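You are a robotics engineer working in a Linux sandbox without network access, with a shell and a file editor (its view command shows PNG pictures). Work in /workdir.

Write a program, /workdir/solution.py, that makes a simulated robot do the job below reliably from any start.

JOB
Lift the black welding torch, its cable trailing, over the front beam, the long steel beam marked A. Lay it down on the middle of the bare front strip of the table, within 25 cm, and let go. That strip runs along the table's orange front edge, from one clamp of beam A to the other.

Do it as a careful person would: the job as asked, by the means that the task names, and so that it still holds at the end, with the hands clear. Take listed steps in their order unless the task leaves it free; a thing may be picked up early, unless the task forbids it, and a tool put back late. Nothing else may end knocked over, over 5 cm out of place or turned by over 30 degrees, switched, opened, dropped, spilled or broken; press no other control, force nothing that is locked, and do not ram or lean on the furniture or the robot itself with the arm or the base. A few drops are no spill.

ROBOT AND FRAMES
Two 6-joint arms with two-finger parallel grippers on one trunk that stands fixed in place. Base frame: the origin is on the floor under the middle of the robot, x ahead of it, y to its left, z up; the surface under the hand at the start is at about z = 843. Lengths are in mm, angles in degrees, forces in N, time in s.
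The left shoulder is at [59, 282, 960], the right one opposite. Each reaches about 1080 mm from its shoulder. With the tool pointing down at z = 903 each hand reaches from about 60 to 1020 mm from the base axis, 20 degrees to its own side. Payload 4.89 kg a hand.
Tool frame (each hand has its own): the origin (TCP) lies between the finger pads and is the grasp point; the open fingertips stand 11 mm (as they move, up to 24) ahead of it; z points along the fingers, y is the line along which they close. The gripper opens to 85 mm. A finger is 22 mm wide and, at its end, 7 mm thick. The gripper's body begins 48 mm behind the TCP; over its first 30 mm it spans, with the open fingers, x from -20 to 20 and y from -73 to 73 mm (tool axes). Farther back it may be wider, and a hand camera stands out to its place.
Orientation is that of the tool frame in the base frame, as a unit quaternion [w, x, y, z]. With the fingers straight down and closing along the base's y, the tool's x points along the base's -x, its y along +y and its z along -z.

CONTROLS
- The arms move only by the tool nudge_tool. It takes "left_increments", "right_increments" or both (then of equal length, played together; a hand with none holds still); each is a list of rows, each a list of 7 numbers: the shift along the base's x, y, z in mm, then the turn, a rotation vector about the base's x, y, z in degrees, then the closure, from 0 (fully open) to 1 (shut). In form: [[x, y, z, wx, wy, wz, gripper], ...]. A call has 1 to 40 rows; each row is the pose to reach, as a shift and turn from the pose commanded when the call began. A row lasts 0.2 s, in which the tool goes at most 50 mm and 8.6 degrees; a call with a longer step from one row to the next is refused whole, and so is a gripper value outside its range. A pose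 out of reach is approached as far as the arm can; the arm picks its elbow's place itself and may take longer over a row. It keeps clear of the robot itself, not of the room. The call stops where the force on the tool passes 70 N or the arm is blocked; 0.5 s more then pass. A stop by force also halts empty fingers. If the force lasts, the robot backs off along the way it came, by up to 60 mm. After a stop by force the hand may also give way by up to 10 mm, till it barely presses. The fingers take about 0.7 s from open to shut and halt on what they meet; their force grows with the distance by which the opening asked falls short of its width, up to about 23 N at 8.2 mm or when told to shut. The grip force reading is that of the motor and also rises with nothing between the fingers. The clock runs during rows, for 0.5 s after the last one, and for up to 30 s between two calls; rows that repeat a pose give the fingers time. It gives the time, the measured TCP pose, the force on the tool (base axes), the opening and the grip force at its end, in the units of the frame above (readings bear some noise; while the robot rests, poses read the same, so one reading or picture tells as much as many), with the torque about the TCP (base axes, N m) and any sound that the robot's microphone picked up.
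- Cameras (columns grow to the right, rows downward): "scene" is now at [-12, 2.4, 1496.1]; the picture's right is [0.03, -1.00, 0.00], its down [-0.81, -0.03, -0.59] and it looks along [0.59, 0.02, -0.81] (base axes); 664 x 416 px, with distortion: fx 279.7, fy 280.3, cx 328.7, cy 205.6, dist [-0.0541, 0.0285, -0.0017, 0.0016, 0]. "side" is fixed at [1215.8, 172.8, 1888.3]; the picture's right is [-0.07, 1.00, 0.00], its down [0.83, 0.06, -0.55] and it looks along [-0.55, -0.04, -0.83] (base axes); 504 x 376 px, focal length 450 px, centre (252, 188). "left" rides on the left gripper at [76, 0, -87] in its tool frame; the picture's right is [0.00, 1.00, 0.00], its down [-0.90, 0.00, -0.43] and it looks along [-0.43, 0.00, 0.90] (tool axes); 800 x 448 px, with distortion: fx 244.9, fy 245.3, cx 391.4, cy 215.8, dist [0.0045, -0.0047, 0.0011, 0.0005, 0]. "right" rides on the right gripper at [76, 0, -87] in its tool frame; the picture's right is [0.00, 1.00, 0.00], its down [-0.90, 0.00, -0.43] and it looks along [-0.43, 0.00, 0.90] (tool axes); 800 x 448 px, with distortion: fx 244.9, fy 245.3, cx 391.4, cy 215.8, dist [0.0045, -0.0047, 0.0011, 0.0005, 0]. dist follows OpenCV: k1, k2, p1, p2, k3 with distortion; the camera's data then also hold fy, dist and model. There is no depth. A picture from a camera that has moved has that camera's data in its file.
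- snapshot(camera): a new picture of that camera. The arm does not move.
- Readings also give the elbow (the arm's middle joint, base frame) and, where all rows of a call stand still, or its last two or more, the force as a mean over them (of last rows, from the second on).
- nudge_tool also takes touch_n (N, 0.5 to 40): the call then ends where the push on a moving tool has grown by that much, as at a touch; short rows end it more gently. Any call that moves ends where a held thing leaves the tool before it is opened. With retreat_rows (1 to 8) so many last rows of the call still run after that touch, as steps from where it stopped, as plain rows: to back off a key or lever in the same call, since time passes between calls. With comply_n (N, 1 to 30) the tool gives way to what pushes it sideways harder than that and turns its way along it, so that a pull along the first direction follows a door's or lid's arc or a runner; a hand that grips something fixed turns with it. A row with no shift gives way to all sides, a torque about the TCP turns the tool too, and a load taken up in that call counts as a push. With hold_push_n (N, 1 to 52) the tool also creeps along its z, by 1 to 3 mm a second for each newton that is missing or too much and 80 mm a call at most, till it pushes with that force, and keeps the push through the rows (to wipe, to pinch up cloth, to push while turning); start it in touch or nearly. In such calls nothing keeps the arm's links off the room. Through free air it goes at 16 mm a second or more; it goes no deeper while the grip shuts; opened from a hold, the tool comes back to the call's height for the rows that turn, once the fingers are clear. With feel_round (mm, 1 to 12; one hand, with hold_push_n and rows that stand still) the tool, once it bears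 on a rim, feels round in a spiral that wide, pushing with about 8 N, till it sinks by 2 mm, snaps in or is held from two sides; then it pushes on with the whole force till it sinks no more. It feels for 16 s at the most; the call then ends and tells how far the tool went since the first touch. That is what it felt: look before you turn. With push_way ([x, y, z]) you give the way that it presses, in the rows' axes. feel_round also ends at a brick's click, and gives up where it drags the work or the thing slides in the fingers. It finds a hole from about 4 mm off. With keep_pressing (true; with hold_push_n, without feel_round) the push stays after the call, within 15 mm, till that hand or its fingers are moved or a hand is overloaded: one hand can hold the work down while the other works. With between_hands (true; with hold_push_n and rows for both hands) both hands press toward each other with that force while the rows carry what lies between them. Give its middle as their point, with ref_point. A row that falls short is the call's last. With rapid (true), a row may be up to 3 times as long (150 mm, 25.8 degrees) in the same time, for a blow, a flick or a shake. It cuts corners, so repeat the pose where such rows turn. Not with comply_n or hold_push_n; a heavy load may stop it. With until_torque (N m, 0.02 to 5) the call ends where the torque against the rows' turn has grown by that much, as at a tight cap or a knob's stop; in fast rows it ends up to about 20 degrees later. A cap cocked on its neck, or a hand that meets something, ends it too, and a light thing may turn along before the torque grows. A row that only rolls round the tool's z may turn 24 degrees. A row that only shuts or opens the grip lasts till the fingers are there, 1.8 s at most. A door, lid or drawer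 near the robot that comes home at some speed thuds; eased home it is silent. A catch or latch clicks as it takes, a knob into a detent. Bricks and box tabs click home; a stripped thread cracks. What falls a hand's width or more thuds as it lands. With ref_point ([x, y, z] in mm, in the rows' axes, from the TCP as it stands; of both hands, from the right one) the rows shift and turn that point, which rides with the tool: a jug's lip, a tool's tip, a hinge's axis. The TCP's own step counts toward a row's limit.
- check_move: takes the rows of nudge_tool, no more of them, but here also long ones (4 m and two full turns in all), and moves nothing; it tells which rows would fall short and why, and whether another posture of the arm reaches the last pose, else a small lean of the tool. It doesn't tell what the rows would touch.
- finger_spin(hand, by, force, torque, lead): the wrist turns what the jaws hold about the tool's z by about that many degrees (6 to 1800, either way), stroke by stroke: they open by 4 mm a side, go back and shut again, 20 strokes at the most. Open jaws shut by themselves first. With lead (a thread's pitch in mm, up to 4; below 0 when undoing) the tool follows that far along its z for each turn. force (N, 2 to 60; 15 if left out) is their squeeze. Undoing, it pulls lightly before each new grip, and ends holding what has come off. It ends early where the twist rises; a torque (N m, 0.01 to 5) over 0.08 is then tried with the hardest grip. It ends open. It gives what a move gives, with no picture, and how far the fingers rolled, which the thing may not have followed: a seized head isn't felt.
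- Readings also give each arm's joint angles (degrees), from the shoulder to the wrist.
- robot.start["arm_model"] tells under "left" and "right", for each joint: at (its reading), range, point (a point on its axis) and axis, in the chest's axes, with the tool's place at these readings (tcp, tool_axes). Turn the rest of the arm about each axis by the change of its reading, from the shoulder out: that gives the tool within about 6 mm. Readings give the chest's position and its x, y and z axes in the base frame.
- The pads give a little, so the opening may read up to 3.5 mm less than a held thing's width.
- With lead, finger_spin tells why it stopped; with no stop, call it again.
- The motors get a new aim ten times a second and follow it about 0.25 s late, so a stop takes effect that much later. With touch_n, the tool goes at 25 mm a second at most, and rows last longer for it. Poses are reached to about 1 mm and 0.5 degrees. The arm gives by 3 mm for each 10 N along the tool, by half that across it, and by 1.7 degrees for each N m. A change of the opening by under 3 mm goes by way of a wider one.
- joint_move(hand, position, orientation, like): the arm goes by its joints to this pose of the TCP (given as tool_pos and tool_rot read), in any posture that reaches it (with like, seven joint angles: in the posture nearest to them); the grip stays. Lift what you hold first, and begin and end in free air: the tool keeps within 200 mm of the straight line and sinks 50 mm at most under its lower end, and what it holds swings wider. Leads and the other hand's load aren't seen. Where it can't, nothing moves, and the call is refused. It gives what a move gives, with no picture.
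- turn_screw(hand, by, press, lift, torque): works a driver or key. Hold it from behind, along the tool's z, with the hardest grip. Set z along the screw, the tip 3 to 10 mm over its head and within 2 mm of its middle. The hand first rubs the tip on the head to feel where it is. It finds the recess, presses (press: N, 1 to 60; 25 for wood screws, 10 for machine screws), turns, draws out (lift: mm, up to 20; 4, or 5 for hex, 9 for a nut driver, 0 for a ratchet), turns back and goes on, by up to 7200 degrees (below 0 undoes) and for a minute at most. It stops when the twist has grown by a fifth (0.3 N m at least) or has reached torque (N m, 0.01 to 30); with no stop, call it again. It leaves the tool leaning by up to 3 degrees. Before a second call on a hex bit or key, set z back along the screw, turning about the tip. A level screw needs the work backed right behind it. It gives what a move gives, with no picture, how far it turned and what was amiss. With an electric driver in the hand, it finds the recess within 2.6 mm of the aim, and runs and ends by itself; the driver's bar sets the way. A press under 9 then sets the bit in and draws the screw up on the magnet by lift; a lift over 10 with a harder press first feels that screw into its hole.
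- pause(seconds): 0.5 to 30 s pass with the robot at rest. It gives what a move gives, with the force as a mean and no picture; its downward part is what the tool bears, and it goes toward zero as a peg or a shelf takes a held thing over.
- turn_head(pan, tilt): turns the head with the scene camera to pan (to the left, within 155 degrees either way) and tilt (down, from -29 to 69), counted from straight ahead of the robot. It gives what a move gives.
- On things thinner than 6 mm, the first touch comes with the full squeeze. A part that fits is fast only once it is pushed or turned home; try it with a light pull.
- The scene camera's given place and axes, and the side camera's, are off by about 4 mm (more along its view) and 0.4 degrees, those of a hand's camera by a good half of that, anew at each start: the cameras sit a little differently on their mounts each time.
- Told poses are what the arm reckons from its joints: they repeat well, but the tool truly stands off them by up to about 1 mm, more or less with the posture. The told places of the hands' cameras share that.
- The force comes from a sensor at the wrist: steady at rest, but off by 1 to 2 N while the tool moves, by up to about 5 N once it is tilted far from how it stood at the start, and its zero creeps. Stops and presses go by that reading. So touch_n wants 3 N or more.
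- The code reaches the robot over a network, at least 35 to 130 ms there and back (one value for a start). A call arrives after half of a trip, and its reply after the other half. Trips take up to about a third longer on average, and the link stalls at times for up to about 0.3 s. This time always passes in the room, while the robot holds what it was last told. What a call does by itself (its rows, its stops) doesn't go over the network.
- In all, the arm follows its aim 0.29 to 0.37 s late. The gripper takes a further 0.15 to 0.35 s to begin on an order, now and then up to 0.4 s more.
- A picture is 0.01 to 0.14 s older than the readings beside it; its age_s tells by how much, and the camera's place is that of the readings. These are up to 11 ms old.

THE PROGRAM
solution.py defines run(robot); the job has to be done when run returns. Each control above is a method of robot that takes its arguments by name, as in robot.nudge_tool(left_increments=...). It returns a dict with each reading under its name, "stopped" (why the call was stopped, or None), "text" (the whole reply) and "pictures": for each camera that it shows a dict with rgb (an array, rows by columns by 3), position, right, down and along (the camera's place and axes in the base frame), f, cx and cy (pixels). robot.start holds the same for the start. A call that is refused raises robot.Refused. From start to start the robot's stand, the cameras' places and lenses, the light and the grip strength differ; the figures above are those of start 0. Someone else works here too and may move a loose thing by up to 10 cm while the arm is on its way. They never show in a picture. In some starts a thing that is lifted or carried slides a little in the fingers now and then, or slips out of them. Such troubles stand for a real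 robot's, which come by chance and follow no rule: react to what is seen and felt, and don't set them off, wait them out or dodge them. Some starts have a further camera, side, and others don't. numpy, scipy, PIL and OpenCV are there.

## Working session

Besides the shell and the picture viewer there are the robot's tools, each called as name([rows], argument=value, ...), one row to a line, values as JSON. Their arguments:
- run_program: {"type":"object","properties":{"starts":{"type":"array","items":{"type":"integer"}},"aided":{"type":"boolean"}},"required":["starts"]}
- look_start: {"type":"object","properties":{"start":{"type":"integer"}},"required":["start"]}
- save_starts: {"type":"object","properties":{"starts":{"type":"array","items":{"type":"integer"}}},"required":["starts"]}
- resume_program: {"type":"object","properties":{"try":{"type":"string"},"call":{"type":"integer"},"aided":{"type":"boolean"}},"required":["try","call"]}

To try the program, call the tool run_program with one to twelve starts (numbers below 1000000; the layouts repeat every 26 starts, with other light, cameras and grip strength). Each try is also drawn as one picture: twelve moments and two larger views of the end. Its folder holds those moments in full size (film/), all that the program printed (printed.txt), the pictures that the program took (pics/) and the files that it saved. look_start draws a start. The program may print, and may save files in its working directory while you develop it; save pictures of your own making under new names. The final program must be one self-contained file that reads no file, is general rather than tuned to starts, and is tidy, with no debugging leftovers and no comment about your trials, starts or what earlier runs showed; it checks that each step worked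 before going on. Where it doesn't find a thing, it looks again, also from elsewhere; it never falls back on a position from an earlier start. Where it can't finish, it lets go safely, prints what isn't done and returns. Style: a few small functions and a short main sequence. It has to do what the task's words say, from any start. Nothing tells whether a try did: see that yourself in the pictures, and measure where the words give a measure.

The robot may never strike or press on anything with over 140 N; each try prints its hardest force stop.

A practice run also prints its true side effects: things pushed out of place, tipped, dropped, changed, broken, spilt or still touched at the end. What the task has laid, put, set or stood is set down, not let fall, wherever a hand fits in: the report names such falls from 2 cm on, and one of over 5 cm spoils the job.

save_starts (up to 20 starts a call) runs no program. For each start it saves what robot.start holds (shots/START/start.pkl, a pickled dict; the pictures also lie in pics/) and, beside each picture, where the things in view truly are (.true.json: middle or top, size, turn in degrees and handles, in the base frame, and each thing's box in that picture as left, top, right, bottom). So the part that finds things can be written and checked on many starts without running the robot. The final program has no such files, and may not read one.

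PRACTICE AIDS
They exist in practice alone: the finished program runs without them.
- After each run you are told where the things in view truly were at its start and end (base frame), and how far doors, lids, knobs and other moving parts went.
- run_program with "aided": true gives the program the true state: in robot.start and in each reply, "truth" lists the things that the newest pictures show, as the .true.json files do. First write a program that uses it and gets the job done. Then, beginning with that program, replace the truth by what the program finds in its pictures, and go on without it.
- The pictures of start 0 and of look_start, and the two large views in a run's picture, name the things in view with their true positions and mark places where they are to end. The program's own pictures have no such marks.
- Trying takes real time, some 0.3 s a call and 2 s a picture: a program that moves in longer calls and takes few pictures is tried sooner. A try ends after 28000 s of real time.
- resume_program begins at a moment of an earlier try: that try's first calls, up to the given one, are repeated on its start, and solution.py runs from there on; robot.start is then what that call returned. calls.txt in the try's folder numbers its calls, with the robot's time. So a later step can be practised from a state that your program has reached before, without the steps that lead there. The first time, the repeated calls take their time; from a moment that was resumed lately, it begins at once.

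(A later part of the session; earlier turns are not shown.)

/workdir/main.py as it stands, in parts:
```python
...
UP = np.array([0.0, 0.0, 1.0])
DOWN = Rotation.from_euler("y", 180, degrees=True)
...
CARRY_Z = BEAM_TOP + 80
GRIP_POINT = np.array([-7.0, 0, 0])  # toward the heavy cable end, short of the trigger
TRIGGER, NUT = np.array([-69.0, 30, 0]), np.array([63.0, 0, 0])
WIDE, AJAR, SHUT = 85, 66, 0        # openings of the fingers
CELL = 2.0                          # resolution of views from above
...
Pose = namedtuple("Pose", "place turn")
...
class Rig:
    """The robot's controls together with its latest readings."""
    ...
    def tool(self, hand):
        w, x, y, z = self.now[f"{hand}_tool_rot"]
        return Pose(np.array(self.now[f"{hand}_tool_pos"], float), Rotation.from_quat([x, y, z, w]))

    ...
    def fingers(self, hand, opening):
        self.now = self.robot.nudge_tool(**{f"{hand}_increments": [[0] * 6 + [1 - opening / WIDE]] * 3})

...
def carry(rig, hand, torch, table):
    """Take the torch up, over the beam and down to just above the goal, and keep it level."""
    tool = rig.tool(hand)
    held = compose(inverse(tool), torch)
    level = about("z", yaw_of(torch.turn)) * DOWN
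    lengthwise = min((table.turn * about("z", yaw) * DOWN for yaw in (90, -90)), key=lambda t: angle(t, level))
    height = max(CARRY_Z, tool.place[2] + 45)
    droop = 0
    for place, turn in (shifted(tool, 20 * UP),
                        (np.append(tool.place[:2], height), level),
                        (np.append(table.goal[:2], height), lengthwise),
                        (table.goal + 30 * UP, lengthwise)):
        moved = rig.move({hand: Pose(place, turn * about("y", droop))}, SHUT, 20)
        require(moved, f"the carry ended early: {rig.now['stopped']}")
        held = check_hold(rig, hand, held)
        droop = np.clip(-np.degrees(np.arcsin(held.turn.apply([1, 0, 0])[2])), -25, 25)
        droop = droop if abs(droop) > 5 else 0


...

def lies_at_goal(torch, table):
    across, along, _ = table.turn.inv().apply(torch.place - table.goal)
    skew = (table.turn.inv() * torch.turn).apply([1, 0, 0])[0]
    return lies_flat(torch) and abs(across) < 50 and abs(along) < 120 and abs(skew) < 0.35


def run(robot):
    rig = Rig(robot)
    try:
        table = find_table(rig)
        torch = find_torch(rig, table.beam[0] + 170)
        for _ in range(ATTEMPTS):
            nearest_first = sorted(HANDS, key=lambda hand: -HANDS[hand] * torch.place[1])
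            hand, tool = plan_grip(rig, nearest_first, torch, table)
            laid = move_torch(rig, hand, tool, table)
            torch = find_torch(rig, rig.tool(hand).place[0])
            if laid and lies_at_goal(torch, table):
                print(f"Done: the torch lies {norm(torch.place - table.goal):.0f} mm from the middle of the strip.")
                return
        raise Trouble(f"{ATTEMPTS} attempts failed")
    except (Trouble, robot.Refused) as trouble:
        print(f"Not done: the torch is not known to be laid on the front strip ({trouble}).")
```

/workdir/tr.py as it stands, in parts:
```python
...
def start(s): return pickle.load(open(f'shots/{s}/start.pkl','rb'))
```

```bash
cd /workdir; python3 - <<'E'
s=open('main.py').read()
s=s.replace('''GRIP_POINT = np.array([-7.0, 0, 0])  # toward the heavy cable end, short of the trigger
TRIGGER, NUT = np.array([-69.0, 30, 0]), np.array([63.0, 0, 0])
''','''SLACK = 40                          # extra cable drawn, so that it won't pull the torch back
GRIP_POINT, MIDDLE, TRIGGER, NUT = np.array([[-3.0, 0, 0], [30, 0, 0], [-69, 30, 0], [63, 0, 0]])
''')
s=s.replace('''    droop = 0
    for place''','''    goal = table.goal + (lengthwise * DOWN).apply(GRIP_POINT - MIDDLE)
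    beyond = goal - table.turn.apply([SLACK, 0, 0])
    droop = 0
    for place''')
s=s.replace("(np.append(table.goal[:2], height), lengthwise)","(np.append(beyond[:2], height), lengthwise)").replace("(table.goal + 30 * UP, lengthwise)","(goal + 30 * UP, lengthwise)")
s=s.replace('''def lies_at_goal(torch, table):
    across, along, _ = table.turn.inv().apply(torch.place - table.goal)
''','''def off_goal(torch, table):
    return table.turn.inv().apply(torch.place + torch.turn.apply(MIDDLE) - table.goal)


def lies_at_goal(torch, table):
    across, along, _ = off_goal(torch, table)
''').replace("norm(torch.place - table.goal):.0f","norm(off_goal(torch, table)):.0f")
open('main.py','w').write(s)
E
cat > droptail.py <<'E'

_move = Rig.move; _ft = find_table; S = {}
def find_table(rig):
    S["t"] = _ft(rig); S["rng"] = np.random.default_rng(int(rig.robot.start["left_tool_pos"][0] * 10) + SEED); S["n"] = 0
    return S["t"]
def move(self, targets, opening, stride=30, **o):
    if opening == SHUT and stride == 20 and S["n"] < NDROP:
        (h, t), = targets.items(); tool = self.tool(h)
        if t.place[0] < tool.place[0] - 40:
            S["n"] += 1
            off = S["rng"].uniform(-95, 85); print("HARNESS drop at", round(off))
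            _move(self, {h: Pose(np.array([S["t"].beam[0] + off, t.place[1], t.place[2]]), t.turn)}, SHUT, 20)
            self.fingers(h, 50); self.robot.pause(seconds=1); self.fingers(h, 0)
            return False
    return _move(self, targets, opening, stride, **o)
Rig.move = move
E
(cat main.py logtail.py droptail.py; echo "SEED=0; NDROP=3") > solution.py
```

```text
(no output)
```

run_program(starts=[0,1,2,3,5,7], aided=true)

```text
start 0: the program ran to its end; ended at 120 s after 87 calls; force stops 0; side effects: none; picture: runs/008_start0/film.png
truly, at the start (base frame, mm): welding torch middle [774.0, 64.0, 865.0], turned -145.0 degrees; fixture table front strip top [468.0, 80.0, 843.0], turned -90.0 degrees; steel beam middle [625.0, 135.0, 888.0], turned -90.0 degrees; spattered gas nozzle middle [757.0, 250.0, 865.0], turned -145.0 degrees; short square tube middle [830.0, -460.0, 878.0], turned -90.0 degrees; torch trigger middle [771.0, -27.0, 865.0], turned to -0.0 degrees (shut 0.0, open 9.0); front right clamp arm middle [580.0, -630.0, 951.0], turned to -0.4 degrees (shut -6.0, open 95.0)
truly, at the end (base frame, mm): welding torch middle [774.0, 64.0, 865.0], turned -145.0 degrees; fixture table front strip top [468.0, 80.0, 843.0], turned -90.0 degrees; front right clamp arm middle [580.0, -630.0, 951.0], turned to -0.4 degrees (shut -6.0, open 95.0); spattered gas nozzle middle [757.0, 250.0, 865.0], turned -145.0 degrees; short square tube middle [830.0, -460.0, 878.0], turned -90.0 degrees; steel beam middle [625.0, 135.0, 888.0], turned -90.0 degrees; middle right clamp arm middle [830.0, -674.0, 949.0], turned to -0.7 degrees (shut -6.0, open 95.0); front left clamp arm middle [580.0, 750.0, 951.0], turned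 to -0.4 degrees (shut -6.0, open 95.0)
truly, parts that move: torch trigger turns from 0 (shut) to 9 (open) degrees: -0 at the start, -0 to -0 on the way, -0 at the end; front right clamp arm turns from -6 (shut) to 95 (open) degrees: -0.4 at the start, -0.4 to -0.4 on the way, -0.4 at the end; middle right clamp arm turns from -6 (shut) to 95 (open) degrees: -0.7 at the start, -0.7 to -0.7 on the way, -0.7 at the end; front left clamp arm turns from -6 (shut) to 95 (open) degrees: -0.4 at the start, -0.4 to -0.4 on the way, -0.4 at the end; back centre clamp arm turns from -6 (shut) to 95 (open) degrees: -0.4 at the start, -0.4 to -0.4 on the way, -0.4 at the end
Setback: the torch is not where it was seen
Setback: the torch is not where it was seen
Setback: the torch is not where it was seen
Setback: the torch is not where it was seen
Setback: the torch is not where it was seen
Setback: the torch is not where it was seen
Not done: the torch is not known to be laid on the front strip (6 attempts failed).

start 1: the program ran to its end; ended at 50 s after 38 calls; force stops 0; side effects: torch was dropped, not set down; picture: runs/008_start1/film.png
truly, at the start (base frame, mm): welding torch middle [724.0, 14.0, 865.0], turned -145.0 degrees; fixture table front strip top [418.0, 30.0, 843.0], turned -90.0 degrees; steel beam middle [575.0, 85.0, 888.0], turned -90.0 degrees; spattered gas nozzle middle [707.0, 200.0, 865.0], turned -145.0 degrees; torch trigger middle [721.0, -77.0, 865.0], turned to -0.0 degrees (shut 0.0, open 9.0)
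truly, at the end (base frame, mm): welding torch middle [468.0, -11.0, 908.0], turned -117.0 degrees; fixture table front strip top [418.0, 30.0, 843.0], turned -90.0 degrees; front right clamp arm middle [530.0, -680.0, 951.0], turned to -0.4 degrees (shut -6.0, open 95.0); torch trigger middle [513.0, -84.0, 938.0], turned to -0.0 degrees (shut 0.0, open 9.0); front left clamp arm middle [530.0, 700.0, 951.0], turned to -0.4 degrees (shut -6.0, open 95.0); spattered gas nozzle middle [359.0, 131.0, 854.0], turned -120.0 degrees; steel beam middle [575.0, 85.0, 888.0], turned -90.0 degrees
truly, parts that move: torch trigger turns from 0 (shut) to 9 (open) degrees: -0 at the start, -0 to -0 on the way, -0 at the end; front right clamp arm turns from -6 (shut) to 95 (open) degrees: -0.4 at the start, -0.4 to -0.4 on the way, -0.4 at the end; front left clamp arm turns from -6 (shut) to 95 (open) degrees: -0.4 at the start, -0.4 to -0.4 on the way, -0.4 at the end; back centre clamp arm turns from -6 (shut) to 95 (open) degrees: -0.4 at the start, -0.4 to -0.4 on the way, -0.4 at the end
HARNESS drop at -26
Setback: the carry ended early: None
Not done: the torch is not known to be laid on the front strip (no hand can get round the torch where it lies).

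start 2: the program ran to its end; ended at 47 s after 40 calls; force stops 0; side effects: torch was dropped, not set down; welding torch was let fall 9 cm into its place; picture: runs/008_start2/film.png
truly, at the start (base frame, mm): welding torch middle [724.0, 64.0, 865.0], turned -145.0 degrees; fixture table front strip top [418.0, 80.0, 843.0], turned -90.0 degrees; steel beam middle [575.0, 135.0, 888.0], turned -90.0 degrees; spattered gas nozzle middle [707.0, 250.0, 865.0], turned -145.0 degrees; torch trigger middle [721.0, -27.0, 865.0], turned to -0.0 degrees (shut 0.0, open 9.0); short square tube middle [780.0, -460.0, 878.0], turned -90.0 degrees; front right clamp arm middle [530.0, -630.0, 951.0], turned to -0.4 degrees (shut -6.0, open 95.0)
truly, at the end (base frame, mm): welding torch middle [614.0, 55.0, 900.0], turned -134.0 degrees; fixture table front strip top [418.0, 80.0, 843.0], turned -90.0 degrees; spattered gas nozzle middle [565.0, 232.0, 935.0], turned -134.0 degrees; front right clamp arm middle [530.0, -630.0, 951.0], turned to -0.4 degrees (shut -6.0, open 95.0); steel beam middle [575.0, 135.0, 888.0], turned -90.0 degrees; short square tube middle [780.0, -460.0, 878.0], turned -90.0 degrees; front left clamp arm middle [530.0, 750.0, 951.0], turned to -0.4 degrees (shut -6.0, open 95.0)
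truly, parts that move: torch trigger turns from 0 (shut) to 9 (open) degrees: -0 at the start, -0 to -0 on the way, -0 at the end; front right clamp arm turns from -6 (shut) to 95 (open) degrees: -0.4 at the start, -0.4 to -0.4 on the way, -0.4 at the end; middle right clamp arm turns from -6 (shut) to 95 (open) degrees: -0.7 at the start, -0.7 to -0.7 on the way, -0.7 at the end; back centre clamp arm turns from -6 (shut) to 95 (open) degrees: -0.4 at the start, -0.4 to -0.4 on the way, -0.4 at the end; front left clamp arm turns from -6 (shut) to 95 (open) degrees: -0.4 at the start, -0.4 to -0.4 on the way, -0.4 at the end
HARNESS drop at 69
Setback: the carry ended early: None
Not done: the torch is not known to be laid on the front strip (no hand can get round the torch where it lies).

start 3: the program ran to its end; ended at 198 s after 136 calls; force stops 0; side effects: none; picture: runs/008_start3/film.png
truly, at the start (base frame, mm): welding torch middle [774.0, 64.0, 865.0], turned -145.0 degrees; fixture table front strip top [468.0, 80.0, 843.0], turned -90.0 degrees; steel beam middle [625.0, 135.0, 888.0], turned -90.0 degrees; spattered gas nozzle middle [757.0, 250.0, 865.0], turned -145.0 degrees; torch trigger middle [771.0, -27.0, 865.0], turned to -0.0 degrees (shut 0.0, open 9.0)
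truly, at the end (base frame, mm): welding torch middle [447.0, 58.0, 865.0], turned -145.0 degrees; fixture table front strip top [468.0, 80.0, 843.0], turned -90.0 degrees; spattered gas nozzle middle [430.0, 244.0, 866.0], turned -146.0 degrees; front right clamp arm middle [580.0, -630.0, 951.0], turned to -0.4 degrees (shut -6.0, open 95.0); steel beam middle [625.0, 135.0, 888.0], turned -90.0 degrees; front clamp lever middle [266.0, -484.0, 810.0], turned to 40.0 degrees (shut -40.0, open 40.0)
truly, parts that move: torch trigger turns from 0 (shut) to 9 (open) degrees: -0 at the start, -0 to -0 on the way, -0 at the end; front right clamp arm turns from -6 (shut) to 95 (open) degrees: -0.4 at the start, -0.4 to -0.4 on the way, -0.4 at the end; middle right clamp arm turns from -6 (shut) to 95 (open) degrees: -0.7 at the start, -0.7 to -0.7 on the way, -0.7 at the end; front left clamp arm turns from -6 (shut) to 95 (open) degrees: -0.4 at the start, -0.4 to -0.4 on the way, -0.4 at the end; back centre clamp arm turns from -6 (shut) to 95 (open) degrees: -0.4 at the start, -0.4 to -0.4 on the way, -0.4 at the end; front clamp lever turns from -40 (shut) to 40 (open) degrees: 40 at the start, 40 to 40 on the way, 40 at the end
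HARNESS drop at 60
Setback: the carry ended early: None
HARNESS drop at -37
Setback: the carry ended early: None
HARNESS drop at -79
Setback: the carry ended early: None
Done: the torch lies 4 mm from the middle of the strip.

start 5: the program ran to its end; ended at 285 s after 208 calls; force stops 0; side effects: torch/cap came off; torch was dropped, not set down; welding torch was let fall 7 cm into its place; picture: runs/008_start5/film.png
truly, at the start (base frame, mm): welding torch middle [724.0, 64.0, 865.0], turned -145.0 degrees; fixture table front strip top [418.0, 80.0, 843.0], turned -90.0 degrees; spattered gas nozzle middle [707.0, 250.0, 865.0], turned -145.0 degrees; steel beam middle [575.0, 135.0, 888.0], turned -90.0 degrees; tee joint test piece middle [850.0, 550.0, 865.0], turned -87.0 degrees; torch trigger middle [721.0, -27.0, 865.0], turned to -0.0 degrees (shut 0.0, open 9.0); front left clamp arm middle [530.0, 750.0, 951.0], turned to -0.4 degrees (shut -6.0, open 95.0); short square tube middle [740.0, 710.0, 878.0], turned -90.0 degrees; front right clamp arm middle [530.0, -630.0, 951.0], turned to -0.4 degrees (shut -6.0, open 95.0); short square tube middle [780.0, -460.0, 878.0], turned -90.0 degrees
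truly, at the end (base frame, mm): welding torch middle [622.0, 61.0, 897.0], turned -120.0 degrees; fixture table front strip top [418.0, 80.0, 843.0], turned -90.0 degrees; spattered gas nozzle middle [520.0, 221.0, 928.0], turned -117.0 degrees; front right clamp arm middle [530.0, -630.0, 951.0], turned to -0.4 degrees (shut -6.0, open 95.0); steel beam middle [575.0, 135.0, 888.0], turned -90.0 degrees; front left clamp arm middle [530.0, 750.0, 951.0], turned to -0.4 degrees (shut -6.0, open 95.0)
truly, parts that move: torch trigger turns from 0 (shut) to 9 (open) degrees: -0 at the start, -0 to -0 on the way, -0 at the end; front left clamp arm turns from -6 (shut) to 95 (open) degrees: -0.4 at the start, -0.4 to -0.4 on the way, -0.4 at the end; front right clamp arm turns from -6 (shut) to 95 (open) degrees: -0.4 at the start, -0.4 to -0.4 on the way, -0.4 at the end; middle right clamp arm turns from -6 (shut) to 95 (open) degrees: -0.7 at the start, -0.7 to -0.7 on the way, -0.7 at the end; back centre clamp arm turns from -6 (shut) to 95 (open) degrees: -0.4 at the start, -0.4 to -0.4 on the way, -0.4 at the end
Setback: the carry ended early: stopped in row 7 (left hand): the held thing left the tool; the commanded pose is now the measured one
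Setback: the carry ended early: stopped in row 7 (left hand): the held thing left the tool; the commanded pose is now the measured one
Setback: the torch slid too far in the fingers
Setback: the torch slid too far in the fingers
Setback: the carry ended early: stopped in row 7 (left hand): the held thing left the tool; the commanded pose is now the measured one
HARNESS drop at 27
Setback: the carry ended early: None
Not done: the torch is not known to be laid on the front strip (6 attempts failed).

start 7: the program ran to its end; ended at 93 s after 67 calls; force stops 0; side effects: torch was dropped, not set down; welding torch was let fall 7 cm into its place; picture: runs/008_start7/film.png
truly, at the start (base frame, mm): welding torch middle [724.0, 14.0, 865.0], turned -145.0 degrees; fixture table front strip top [418.0, 30.0, 843.0], turned -90.0 degrees; steel beam middle [575.0, 85.0, 888.0], turned -90.0 degrees; torch trigger middle [721.0, -77.0, 865.0], turned to -0.0 degrees (shut 0.0, open 9.0); spattered gas nozzle middle [707.0, 200.0, 865.0], turned -145.0 degrees
truly, at the end (base frame, mm): welding torch middle [469.0, -2.0, 901.0], turned -127.0 degrees; fixture table front strip top [418.0, 30.0, 843.0], turned -90.0 degrees; front right clamp arm middle [530.0, -680.0, 951.0], turned to -0.4 degrees (shut -6.0, open 95.0); torch trigger middle [499.0, -83.0, 929.0], turned to -0.0 degrees (shut 0.0, open 9.0); front left clamp arm middle [530.0, 700.0, 951.0], turned to -0.4 degrees (shut -6.0, open 95.0); spattered gas nozzle middle [389.0, 160.0, 854.0], turned -127.0 degrees; steel beam middle [575.0, 85.0, 888.0], turned -90.0 degrees
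truly, parts that move: torch trigger turns from 0 (shut) to 9 (open) degrees: -0 at the start, -0 to -0 on the way, -0 at the end; front right clamp arm turns from -6 (shut) to 95 (open) degrees: -0.4 at the start, -0.4 to -0.4 on the way, -0.4 at the end; front left clamp arm turns from -6 (shut) to 95 (open) degrees: -0.4 at the start, -0.4 to -0.4 on the way, -0.4 at the end; back centre clamp arm turns from -6 (shut) to 95 (open) degrees: -0.4 at the start, -0.4 to -0.4 on the way, -0.4 at the end
HARNESS drop at -15
Setback: the carry ended early: None
HARNESS drop at -52
Setback: the carry ended early: None
Not done: the torch is not known to be laid on the front strip (no hand can get round the torch where it lies).
```

```bash
cd /workdir; cat main.py
```

```text
"""Lift the welding torch over beam A and lay it on the middle of the table's front strip.

The torch is held by its grey block, ahead of the trigger. Its frame has the origin in the
middle of that block, x toward the nozzle and y toward the trigger. Units: mm, degrees, N.
"""
from collections import namedtuple
from functools import partial
from itertools import product

import cv2
import numpy as np
from numpy.linalg import norm
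from scipy.ndimage import uniform_filter1d
from scipy.optimize import minimize
from scipy.spatial.transform import Rotation
from scipy.stats import theilslopes

HANDS = {"left": 1, "right": -1}
UP = np.array([0.0, 0.0, 1.0])
DOWN = Rotation.from_euler("y", 180, degrees=True)

TABLE_Z = 843.0
BEAM_TOP, BEAM_WIDTH = TABLE_Z + 70, 50
BLOCK = 44                          # side of the torch's square grey block
REST_Z = TABLE_Z + BLOCK / 2        # height of the torch's axis on the table
CARRY_Z = BEAM_TOP + 80
SLACK = 40                          # extra cable drawn, so that it won't pull the torch back
GRIP_POINT, MIDDLE, TRIGGER, NUT = np.array([[-3.0, 0, 0], [30, 0, 0], [-69, 30, 0], [63, 0, 0]])
WIDE, AJAR, SHUT = 85, 66, 0        # openings of the fingers
CELL = 2.0                          # resolution of views from above
ATTEMPTS = 6

Pose = namedtuple("Pose", "place turn")
Table = namedtuple("Table", "goal turn beam")  # turn: x across beam A, y along it
View = namedtuple("View", "camera hsv likeness")


class Trouble(Exception):
    """A step did not work."""


def require(condition, complaint):
    if not condition:
        raise Trouble(complaint)


# Geometry

def about(axes, degrees):
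    return Rotation.from_euler(axes, degrees, degrees=True)


def angle(first, second):
    return np.degrees((first.inv() * second).magnitude())


def yaw_of(turn):
    x, y, _ = turn.apply([1, 0, 0])
    return np.degrees(np.arctan2(y, x))


def compose(outer, inner):
    return Pose(outer.place + outer.turn.apply(inner.place), outer.turn * inner.turn)


def inverse(pose):
    return Pose(-pose.turn.inv().apply(pose.place), pose.turn.inv())


def shifted(pose, shift):
    return Pose(pose.place + shift, pose.turn)


def backed(tool, distance):
    return shifted(tool, tool.turn.apply([0, 0, -distance]))


def upright(turn):
    """The torch's frame, rolled so that z stands on the block's uppermost face."""
    return max((turn * about("x", roll) for roll in (0, 90, 180, 270)), key=lambda t: t.apply(UP)[2])


def lies_flat(torch):
    return abs(torch.place[2] - REST_Z) < 12 and upright(torch.turn).apply(UP)[2] > 0.99


def prism(start, end, section):
    dx, dy = np.subtract(end, start) / norm(np.subtract(end, start))
    return np.array([[x - dy * v, y + dx * v, w] for x, y in (start, end) for v, w in section])


def disc(radius, sides=12):
    return [(radius * np.cos(a), radius * np.sin(a)) for a in np.arange(sides) * 2 * np.pi / sides]


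def rect(width, height):
    return list(product((-width / 2, width / 2), (-height / 2, height / 2)))


ORANGE, BRASS, BLACK, GREY = np.diag([3.0, 2.0, 1.0, 1.0])  # one weighted channel per colour
COLOURS, PARTS = zip(
    (BLACK, prism((-180, 0), (-147, 0), disc(11))),       # cable gland
    (GREY, prism((-147, 0), (-131, 0), rect(41, 42))),    # rear collar
    (BLACK, prism((-131, 0), (-23, 0), disc(18.5))),      # handle
    (GREY, prism((-23, 0), (23, 0), rect(41, 42))),       # block
    (BLACK, prism((23, 0), (47, 0), disc(15))),           # nose of the handle
    (BRASS, prism((50, 0), (75, 0), disc(13, 6))),        # nut
    (BRASS, prism((177, 18), (185, 24), disc(10))),       # ring behind the nozzle
    (ORANGE, prism((-104, 34.4), (-34, 25), rect(5, 14))))  # trigger
CORNERS = np.vstack(PARTS)
PART_ENDS = np.cumsum([len(part) for part in PARTS])[:-1]
PART_X = np.array([part[:, 0].mean() for part in PARTS])

# Outline of the half-open hand in its tool frame: fingertips, pads, knuckles, body, camera.
HAND_OUTLINE = np.array([[sx * x, sy * y, z] for sx, sy in product((-1, 1), repeat=2) for x, y, z in [
    (11, AJAR / 2 + 8, 21), (11, AJAR / 2 + 14, 0), (18, AJAR / 2 + 23, -14),
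    (20, AJAR / 2 + 32, -28), (20, 73, -48)]] + [[100, y, -65] for y in (-60, -20, 20, 60)])


# Pictures

def make_view(camera):
    """A picture's colours, balanced on the tan table, and their likeness (-1..1) to the torch's."""
    rgb = cv2.GaussianBlur(np.asarray(camera["rgb"], np.float32), (0, 0), 0.7)
    red, green, blue = rgb.reshape(-1, 3).T
    tan = (red > 1.2 * blue) & (green > 50)
    if tan.any():
        rgb[..., 1] *= np.median((red[tan] + blue[tan]) / (2 * green[tan]))
    hsv = cv2.cvtColor(rgb, cv2.COLOR_RGB2HSV)
    hue, sat, val = cv2.split(hsv)
    orange, brass, black, grey = (np.min(margins, axis=0).clip(-1, 1) for margins in (
        [(hue - 8) / 5, (32 - hue) / 4, (sat - 0.58) / 0.12, (sat * val - 62) / 20],
        [(hue - 33) / 3, (58 - hue) / 4, (sat - 0.44) / 0.08, (sat * val - 30) / 10],
        [(0.27 - sat) / 0.08, (85 - val) / 15],
        [(0.22 - sat) / 0.07, (val - 100).clip(0) / 50]))
    hidden = black.clip(max=0)[..., None]  # a black gripper may hide any part
    return View(camera, hsv, np.maximum(np.dstack([orange, brass, black, grey]), hidden))


def project(camera, points):
    """Pixels (column, row) at which the camera shows these points."""
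    rays = points - camera["position"]
    depth = np.maximum(rays @ camera["along"], 0.4 * norm(rays, axis=-1))
    x, y = rays @ camera["right"] / depth, rays @ camera["down"] / depth
    k1, k2, p1, p2, k3 = camera.get("dist", np.zeros(5))
    r2 = x * x + y * y
    gain = 1 + r2 * (k1 + r2 * (k2 + r2 * k3))
    x, y = x * gain + 2 * p1 * x * y + p2 * (r2 + 2 * x * x), y * gain + 2 * p2 * x * y + p1 * (r2 + 2 * y * y)
    return np.stack([camera["cx"] + camera["f"] * x, camera["cy"] + camera.get("fy", camera["f"]) * y], -1)


def level_grid(frame, xs, ys):
    x, y = np.meshgrid(np.arange(*xs, CELL), np.arange(*ys, CELL), indexing="ij")
    return frame.place + np.dstack([x, y, 0 * x]) @ frame.turn.as_matrix().T


def work_area(height):
    return level_grid(Pose(height * UP, Rotation.identity()), (100, 1100), (-700, 700))


def sample(image, camera, grid):
    """The image's channels on a grid of points; zero outside the picture."""
    pixels = project(camera, grid).astype(np.float32)
    return cv2.split(cv2.remap(image, pixels, None, cv2.INTER_NEAREST))


def blobs(mask, grid, least, most):
    """The grid points of each patch with an area in this range, the largest first."""
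    _, labels, stats, _ = cv2.connectedComponentsWithStats(mask.astype(np.uint8))
    areas = stats[:, cv2.CC_STAT_AREA] * CELL ** 2
    return [grid[labels == i] for i in np.argsort(-areas) if i and least < areas[i] < most]


# Seeing the table

def see_edge(view):
    """A frame on the orange front edge with x pointing onto the table, or None."""
    grid = work_area(TABLE_Z)
    hue, sat, val = sample(view.hsv, view.camera, grid)
    for band in blobs((hue > 24) & (hue < 50) & (sat > 0.7) & (val > 60), grid, 8000, np.inf):
        ys = np.unique(band[:, 1])
        xs = np.array([band[band[:, 1] == y, 0].max() for y in ys])
        slope, x0 = theilslopes(xs, ys, method="joint")[:2]
        if np.sum(abs(xs - x0 - slope * ys) < 8) * CELL > 400:
            return Pose(np.array([x0, 0, TABLE_Z]), about("z", -np.degrees(np.arctan(slope))))
    return None


def see_clamp(view, edge, side):
    """Where the green clamp on this side sits on the grey beam next to the edge, or None."""
    grid = level_grid(shifted(edge, (BEAM_TOP - TABLE_Z) * UP), (150, 450), sorted((0, 1100 * side)))
    hue, sat, val = sample(view.hsv, view.camera, grid)
    width = int(BEAM_WIDTH / CELL)
    profile = np.median(sat, axis=1)
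    contrast, row = max((min(profile[i - 6:i].mean(), profile[i + width:i + width + 6].mean())
                         - profile[i:i + width].mean(), i) for i in range(6, len(profile) - width - 6))
    green = (hue > 52) & (hue < 170) & (sat > 0.04) & (val > 80)
    cover = uniform_filter1d(green[row:row + width].mean(axis=0), 15)
    return grid[row + width // 2, cover.argmax()] if contrast > 0.05 and cover.max() > 0.3 else None


# Seeing the torch

def overlap(view, place, axes):
    """Draw the torch at a pose; give, by colour, its agreement with the picture and the best possible."""
    pixels = project(view.camera, CORNERS @ axes.T + place)
    low, high = pixels.min(axis=0).clip(0).astype(int), (pixels.max(axis=0) + 2).clip(0).astype(int)
    seen = view.likeness[low[1]:high[1], low[0]:high[0]]
    if not seen.size:
        return np.zeros(4), np.zeros(4)
    eye = (view.camera["position"] - place) @ axes
    distance = abs(PART_X - eye[0])
    distance[-1] = -1 if eye[1] > 20 else np.inf  # the trigger is before or behind all else
    outlines = np.split(((pixels - low) * 16).astype(np.int32), PART_ENDS)
    drawn = np.zeros(seen.shape, np.float32)
    for i in np.argsort(-distance):
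        cv2.fillConvexPoly(drawn, cv2.convexHull(outlines[i]), COLOURS[i], shift=4)
    return np.array(cv2.sumElems(drawn * seen)), np.array(cv2.sumElems(drawn))


def agreement(views, torch):
    return sum(overlap(view, torch.place, torch.turn.as_matrix())[0].sum() for view in views)


def shows_torch(view, torch, share):
    """Whether the picture has both the orange trigger and the black handle at this pose."""
    found, possible = overlap(view, torch.place, torch.turn.as_matrix())
    orange, _, black, _ = found / np.maximum(possible, 100)
    return min(orange, black) > share


def fit_torch(views, guess):
    """The pose near the guess that agrees best with the pictures."""
    def pose(q):
        return compose(guess, Pose(q[:3], Rotation.from_rotvec(q[3:] * [1.5, 0.5, 0.5], degrees=True)))

    best = np.zeros(6)
    for step in (-10, 5, -2):
        options = {"initial_simplex": np.vstack([best, best + step * np.eye(6)]), "xatol": 0.5, "fatol": np.inf}
        best = minimize(lambda q: -agreement(views, pose(q)), best, method="Nelder-Mead", options=options).x
    return pose(best)


def torch_guesses(view):
    """Poses that put the trigger on an orange patch of the picture and the nut on a brass one."""
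    grid, eye = work_area(REST_Z), view.camera["position"]
    depths = (eye[2] - np.arange(REST_Z, CARRY_Z - 30, 10))[:, None] / (eye[2] - REST_Z)
    triggers, nuts = ([point for patch in blobs(likeness > 0.5, grid, 100, 4000)[:4]
                       for point in eye + depths * (patch.mean(axis=0) - eye)]
                      for likeness in sample(view.likeness, view.camera, grid)[:2])
    span = NUT - TRIGGER
    skew = about("z", -np.degrees(np.arctan2(span[1], span[0])))
    for trigger, nut in product(triggers, nuts):
        x, y, z = line = nut - trigger
        if abs(norm(line) - norm(span)) < 14 and abs(z) < 75:
            yaw, pitch = np.degrees([np.arctan2(y, x), -np.arcsin(z / norm(line))])
            for roll in (-30, 0, 45, 90, 135, 180):
                turn = about("ZYX", [yaw, pitch, roll]) * skew
                yield Pose(nut - turn.apply(NUT), turn)


def see_torch(views):
    """The torch's pose if at least two of the pictures show it there, else None."""
    guesses = [guess for view in views for guess in torch_guesses(view)]
    if not guesses:
        return None
    score = partial(agreement, views)
    torch = fit_torch(views, max(guesses, key=score))
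    rolled = [fit_torch(views, Pose(torch.place, torch.turn * about("x", roll))) for roll in (-30, 30)]
    torch = max(torch, *rolled, key=score)
    return torch if sum(shows_torch(view, torch, 0.22) for view in views) >= 2 else None


# The robot

class Rig:
    """The robot's controls together with its latest readings."""

    def __init__(self, robot):
        self.robot, self.now = robot, robot.start
        self.zero = dict.fromkeys(HANDS, 0.0)

    def tool(self, hand):
        w, x, y, z = self.now[f"{hand}_tool_rot"]
        return Pose(np.array(self.now[f"{hand}_tool_pos"], float), Rotation.from_quat([x, y, z, w]))

    def opening(self, hand):
        return self.now[f"{hand}_opening"]

    def load(self, hand):
        """The weight that the resting hand bears."""
        self.now = self.robot.pause(seconds=0.5)
        return -self.now.get(f"{hand}_mean force", self.now[f"{hand}_wrist_force"])[2] - self.zero[hand]

    def tare(self, hand):
        self.zero[hand] += self.load(hand)

    def look(self, camera):
        return make_view(self.robot.snapshot(camera=camera)["pictures"][camera])

    def way(self, hand, target):
        tool = self.tool(hand)
        return np.r_[target.place - tool.place, (target.turn * tool.turn.inv()).as_rotvec(degrees=True)]

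    def reaches(self, hand, *targets):
        rows = [[*self.way(hand, target).tolist(), 0] for target in targets]
        return "would fall short" not in self.robot.check_move(**{f"{hand}_increments": rows})["text"]

    def move(self, targets, opening, stride=30, **options):
        """Ease the hands to their poses, by about stride mm a row; tell if nothing stopped them."""
        ways = {hand: self.way(hand, target) for hand, target in targets.items()}
        count = min(40, 2 + int(max(max(norm(w[:3]) / stride, norm(w[3:]) / 5) for w in ways.values())))
        shares = [t * t * (3 - 2 * t) for t in np.arange(1, count + 1) / count]
        rows = {f"{hand}_increments": [[*(share * way).tolist(), 1 - opening / WIDE] for share in shares]
                for hand, way in ways.items()}
        self.now = self.robot.nudge_tool(**rows, **options)
        return not self.now["stopped"]

    def fingers(self, hand, opening):
        self.now = self.robot.nudge_tool(**{f"{hand}_increments": [[0] * 6 + [1 - opening / WIDE]] * 3})

    def survey(self, ahead, apart):
        """Pictures from both hands, held high above the table."""
        stands = {hand: Pose(np.array([ahead, side * apart, TABLE_Z + 355]), DOWN) for hand, side in HANDS.items()}
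        require(self.move(stands, WIDE), "the arms were stopped on their way to look")
        return [self.look(hand) for hand in HANDS]


# The steps of the job

def find_table(rig):
    """The middle of the front strip, from the orange edge and the two clamps on beam A."""
    for ahead, apart, pan, tilt in ((620, 380, 0, 50), (520, 480, 10, 60), (720, 480, -10, 42)):
        views = rig.survey(ahead, apart)
        rig.robot.turn_head(pan=pan, tilt=tilt)
        edge = see_edge(rig.look("scene"))
        if edge is None:
            continue
        left, right = (see_clamp(view, edge, side) for view, side in zip(views, HANDS.values()))
        if left is not None and right is not None:
            beam, across = (left + right) / 2, edge.turn.apply([1, 0, 0])
            if abs((left - right) @ across) < 40:
                depth = (beam - edge.place) @ across - BEAM_WIDTH / 2
                middle = beam - across * (depth + BEAM_WIDTH) / 2
                return Table(np.append(middle[:2], REST_Z), edge.turn, beam)
    raise Trouble("the table's front edge and the clamps of beam A were not found")


def find_torch(rig, likely_x):
    """Look for the torch where it is likely to be, then from other places."""
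    for stand in ((np.clip(likely_x - 130, 460, 640), 380), (500, 280), (720, 280), (600, 240), (400, 380)):
        torch = see_torch(rig.survey(*stand) + [rig.look("scene")])
        if torch:
            return torch
    raise Trouble("the torch was not found")


def grips(torch, table):
    """Tool poses on the block that keep the hand off the table and the beam, the squarest first."""
    place, turn = torch.place + torch.turn.apply(GRIP_POINT), upright(torch.turn)
    if lies_flat(torch):
        place[2], turn = REST_Z, about("z", yaw_of(turn))
    for lean in (0, 8, -8, 16, -16, 24, -24, 32, -32):
        tool = backed(Pose(place, turn * about("x", lean) * DOWN), 4)
        outline = tool.place + tool.turn.apply(HAND_OUTLINE)
        rise = max(0, TABLE_Z + 3 - outline[:, 2].min())
        across, _, above = table.turn.inv().apply(outline + rise * UP - table.beam).T
        if rise < 20 and not np.any((abs(across) < BEAM_WIDTH / 2 + 3) & (above < 1)):
            yield shifted(tool, rise * UP)


def plan_grip(rig, hands, torch, table):
    """The first of these hands that reaches a grip on the torch, and that grip."""
    for tool, hand in product(grips(torch, table), hands):
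        if rig.reaches(hand, backed(tool, 55), tool):
            return hand, tool
    raise Trouble("no hand can get round the torch where it lies")


def holds_block(rig, hand):
    return BLOCK - 5 < rig.opening(hand) < BLOCK + 14


def grasp(rig, hand, tool, table):
    """Look again from above and from close by, then shut on the block; give the torch's pose."""
    require(rig.move({hand: backed(tool, 120)}, AJAR), "the hand was stopped on its way to the torch")
    torch = see_torch([rig.look(camera) for camera in (*HANDS, "scene")])
    require(torch and norm(torch.place - tool.place) < 35, "the torch is not where it was seen")
    _, tool = plan_grip(rig, [hand], torch, table)
    require(rig.move({hand: backed(tool, 55)}, AJAR) and rig.move({hand: tool}, AJAR, 8, touch_n=8),
            "the fingers met something on their way down")
    view, tool = rig.look(hand), rig.tool(hand)
    torch = fit_torch([view], torch)
    miss = tool.turn.inv().apply(torch.place + torch.turn.apply(GRIP_POINT) - tool.place)
    require(shows_torch(view, torch, 0.4) and norm(miss[:2]) < 14, "the block is not between the fingers")
    require(rig.move({hand: shifted(tool, tool.turn.apply([miss[0], 0, 0]))}, AJAR, touch_n=8),
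            "the fingers met something beside the block")
    rig.fingers(hand, SHUT)
    require(holds_block(rig, hand), "the fingers did not shut on the block")
    return torch


def check_hold(rig, hand, held):
    """Feel and see that the block is still held; give the torch's new pose in the tool frame."""
    require(rig.load(hand) > 4 and holds_block(rig, hand), "the torch is no longer held by its block")
    view, tool = rig.look(hand), rig.tool(hand)
    torch = fit_torch([view], compose(tool, held))
    held = compose(inverse(tool), torch)
    require(shows_torch(view, torch, 0.4) and abs(held.place[0]) < 20, "the torch slid too far in the fingers")
    return held


def carry(rig, hand, torch, table):
    """Take the torch up, over the beam and down to just above the goal, and keep it level."""
    tool = rig.tool(hand)
    held = compose(inverse(tool), torch)
    level = about("z", yaw_of(torch.turn)) * DOWN
    lengthwise = min((table.turn * about("z", yaw) * DOWN for yaw in (90, -90)), key=lambda t: angle(t, level))
    height = max(CARRY_Z, tool.place[2] + 45)
    goal = table.goal + (lengthwise * DOWN).apply(GRIP_POINT - MIDDLE)
    beyond = goal - table.turn.apply([SLACK, 0, 0])
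    droop = 0
    for place, turn in (shifted(tool, 20 * UP),
                        (np.append(tool.place[:2], height), level),
                        (np.append(beyond[:2], height), lengthwise),
                        (goal + 30 * UP, lengthwise)):
        moved = rig.move({hand: Pose(place, turn * about("y", droop))}, SHUT, 20)
        require(moved, f"the carry ended early: {rig.now['stopped']}")
        held = check_hold(rig, hand, held)
        droop = np.clip(-np.degrees(np.arcsin(held.turn.apply([1, 0, 0])[2])), -25, 25)
        droop = droop if abs(droop) > 5 else 0


def set_down(rig, hand):
    """Lower what is held until its weight is off the hand; tell if that worked."""
    tool = rig.tool(hand)
    if rig.load(hand) > 4:
        rig.move({hand: Pose(np.append(tool.place[:2], REST_Z), tool.turn)}, SHUT, 4, touch_n=8)
    for _ in range(16):
        if rig.load(hand) < 2:
            return rig.opening(hand) > 5
        rig.move({hand: shifted(rig.tool(hand), -1.5 * UP)}, SHUT)
    return False


def let_go(rig, hand):
    """Set down whatever the hand holds, open it and take it up; tell if something was set down."""
    laid = 5 < rig.opening(hand) < AJAR - 4 and set_down(rig, hand)
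    rig.fingers(hand, AJAR)
    rig.move({hand: backed(rig.tool(hand), 60)}, AJAR, 12)
    tool = rig.tool(hand)
    rig.move({hand: Pose(np.append(tool.place[:2], CARRY_Z + 70), tool.turn)}, AJAR)
    return laid


def move_torch(rig, hand, tool, table):
    """One attempt, which always ends with the hand empty and up; tell if the torch was set down."""
    rig.tare(hand)
    try:
        carry(rig, hand, grasp(rig, hand, tool, table), table)
    except (Trouble, rig.robot.Refused) as trouble:
        print(f"Setback: {trouble}")
    return let_go(rig, hand)


def off_goal(torch, table):
    return table.turn.inv().apply(torch.place + torch.turn.apply(MIDDLE) - table.goal)


def lies_at_goal(torch, table):
    across, along, _ = off_goal(torch, table)
    skew = (table.turn.inv() * torch.turn).apply([1, 0, 0])[0]
    return lies_flat(torch) and abs(across) < 50 and abs(along) < 120 and abs(skew) < 0.35


def run(robot):
    rig = Rig(robot)
    try:
        table = find_table(rig)
        torch = find_torch(rig, table.beam[0] + 170)
        for _ in range(ATTEMPTS):
            nearest_first = sorted(HANDS, key=lambda hand: -HANDS[hand] * torch.place[1])
            hand, tool = plan_grip(rig, nearest_first, torch, table)
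            laid = move_torch(rig, hand, tool, table)
            torch = find_torch(rig, rig.tool(hand).place[0])
            if laid and lies_at_goal(torch, table):
                print(f"Done: the torch lies {norm(off_goal(torch, table)):.0f} mm from the middle of the strip.")
                return
        raise Trouble(f"{ATTEMPTS} attempts failed")
    except (Trouble, robot.Refused) as trouble:
        print(f"Not done: the torch is not known to be laid on the front strip ({trouble}).")
```

```bash
cd /workdir; cat logtail.py droptail.py data.py; ls runs; ls runs/008_start0; cat runs/008_start0/printed.txt; cat runs/008_start5/printed.txt
```

```text
# ---- practice harness (not part of the final program)
_run = run
class Spy:
    def __init__(s, robot):
        s.r = robot; s.start = robot.start; s.Refused = robot.Refused; s.log = open("log.txt", "w"); s.out = []; s.n = 0
    def __getattr__(s, name):
        def call(**k):
            r = getattr(s.r, name)(**k); s.n += 1
            hs = [h for h in HANDS if h + "_increments" in k]
            if name == "snapshot":
                s.out.append(r)
                T = {t["name"]: t for t in r.get("truth", [])}; t = T.get("welding torch")
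                print(s.n, "   snap", len(s.out) - 1, k["camera"], t and (t["handles"], t["yaw"], T.get("torch trigger", {}).get("axis")), file=s.log)
            elif name == "check_move":
                print(s.n, "   check", hs, r["text"][:90], file=s.log)
            elif name != "turn_head":
                h = s.h = hs[0] if hs else s.h
                print(s.n, r["t"], name[:5], "".join(x[0] for x in hs), r[h + "_tool_pos"], r.get(h + "_mean force", r[h + "_wrist_force"]), r[h + "_opening"], r[h + "_finger_force"], (r["stopped"] or "")[:70], r.get("heard", ""), "REACH" * ("out of reach" in r["text"]), file=s.log)
            s.log.flush()
            return r
        return call
def run(robot):
    import pickle
    spy = Spy(robot)
    try: _run(spy)
    finally: pickle.dump(spy.out, open("out.pkl", "wb"))

_move = Rig.move; _ft = find_table; S = {}
def find_table(rig):
    S["t"] = _ft(rig); S["rng"] = np.random.default_rng(int(rig.robot.start["left_tool_pos"][0] * 10) + SEED); S["n"] = 0
    return S["t"]
def move(self, targets, opening, stride=30, **o):
    if opening == SHUT and stride == 20 and S["n"] < NDROP:
        (h, t), = targets.items(); tool = self.tool(h)
        if t.place[0] < tool.place[0] - 40:
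            S["n"] += 1
            off = S["rng"].uniform(-95, 85); print("HARNESS drop at", round(off))
            _move(self, {h: Pose(np.array([S["t"].beam[0] + off, t.place[1], t.place[2]]), t.turn)}, SHUT, 20)
            self.fingers(h, 50); self.robot.pause(seconds=1); self.fingers(h, 0)
            return False
    return _move(self, targets, opening, stride, **o)
Rig.move = move
import pickle,glob,numpy as np
def load(run):
    o=pickle.load(open(f'runs/{run}/out.pkl','rb')); res=[]
    for r in o:
        (c,p),=r['pictures'].items()
        res.append((c,p,{t['name']:t for t in r['truth']},r.get('state')))
    return res
def tpose(T):
    t=T['welding torch']; a=np.radians(t['yaw']+235); u=np.array([np.cos(a),np.sin(a),0]); v=np.array([-u[1],u[0],0])
    return np.array(t['handles'][0])+78*u,np.column_stack([u,v,[0,0,1]])
from scipy.spatial.transform import Rotation
def tpose6(T):
    t,g=T['welding torch'],T['torch trigger']
    A=[[-78,0,0],[24,26,0],[-30,24,0],[-86,35,0],[-30,24,100]]
    B=[t['handles'][0],t['centre'],g['pivot'],g['handles'][0],np.array(g['pivot'])+100*np.array(g['axis'])]
    if 'spattered gas nozzle' in T: A.append([210,43,0]);B.append(T['spattered gas nozzle']['centre'])
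    A=np.array(A,float);B=np.array(B,float)
    R=Rotation.align_vectors(B-B.mean(0),A-A.mean(0))[0]
    return B.mean(0)-R.apply(A.mean(0)),R
002_start0
003_start0
004_start1
004_start10
004_start11
004_start12
004_start2
004_start3
004_start4
004_start5
004_start6
004_start7
004_start8
004_start9
005_start1
005_start2
005_start3
005_start4
005_start5
005_start6
005_start7
005_start8
005_start9
006_start0
007_start0
007_start11
007_start4
008_start0
008_start1
008_start2
008_start3
008_start5
008_start7
calls.txt
film
film.png
log.txt
out.pkl
pics
printed.txt
solution.py
Setback: the torch is not where it was seen
Setback: the torch is not where it was seen
Setback: the torch is not where it was seen
Setback: the torch is not where it was seen
Setback: the torch is not where it was seen
Setback: the torch is not where it was seen
Not done: the torch is not known to be laid on the front strip (6 attempts failed).
Setback: the carry ended early: stopped in row 7 (left hand): the held thing left the tool; the commanded pose is now the measured one
Setback: the carry ended early: stopped in row 7 (left hand): the held thing left the tool; the commanded pose is now the measured one
Setback: the torch slid too far in the fingers
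Setback: the torch slid too far in the fingers
Setback: the carry ended early: stopped in row 7 (left hand): the held thing left the tool; the commanded pose is now the measured one
HARNESS drop at 27
Setback: the carry ended early: None
Not done: the torch is not known to be laid on the front strip (6 attempts failed).
```

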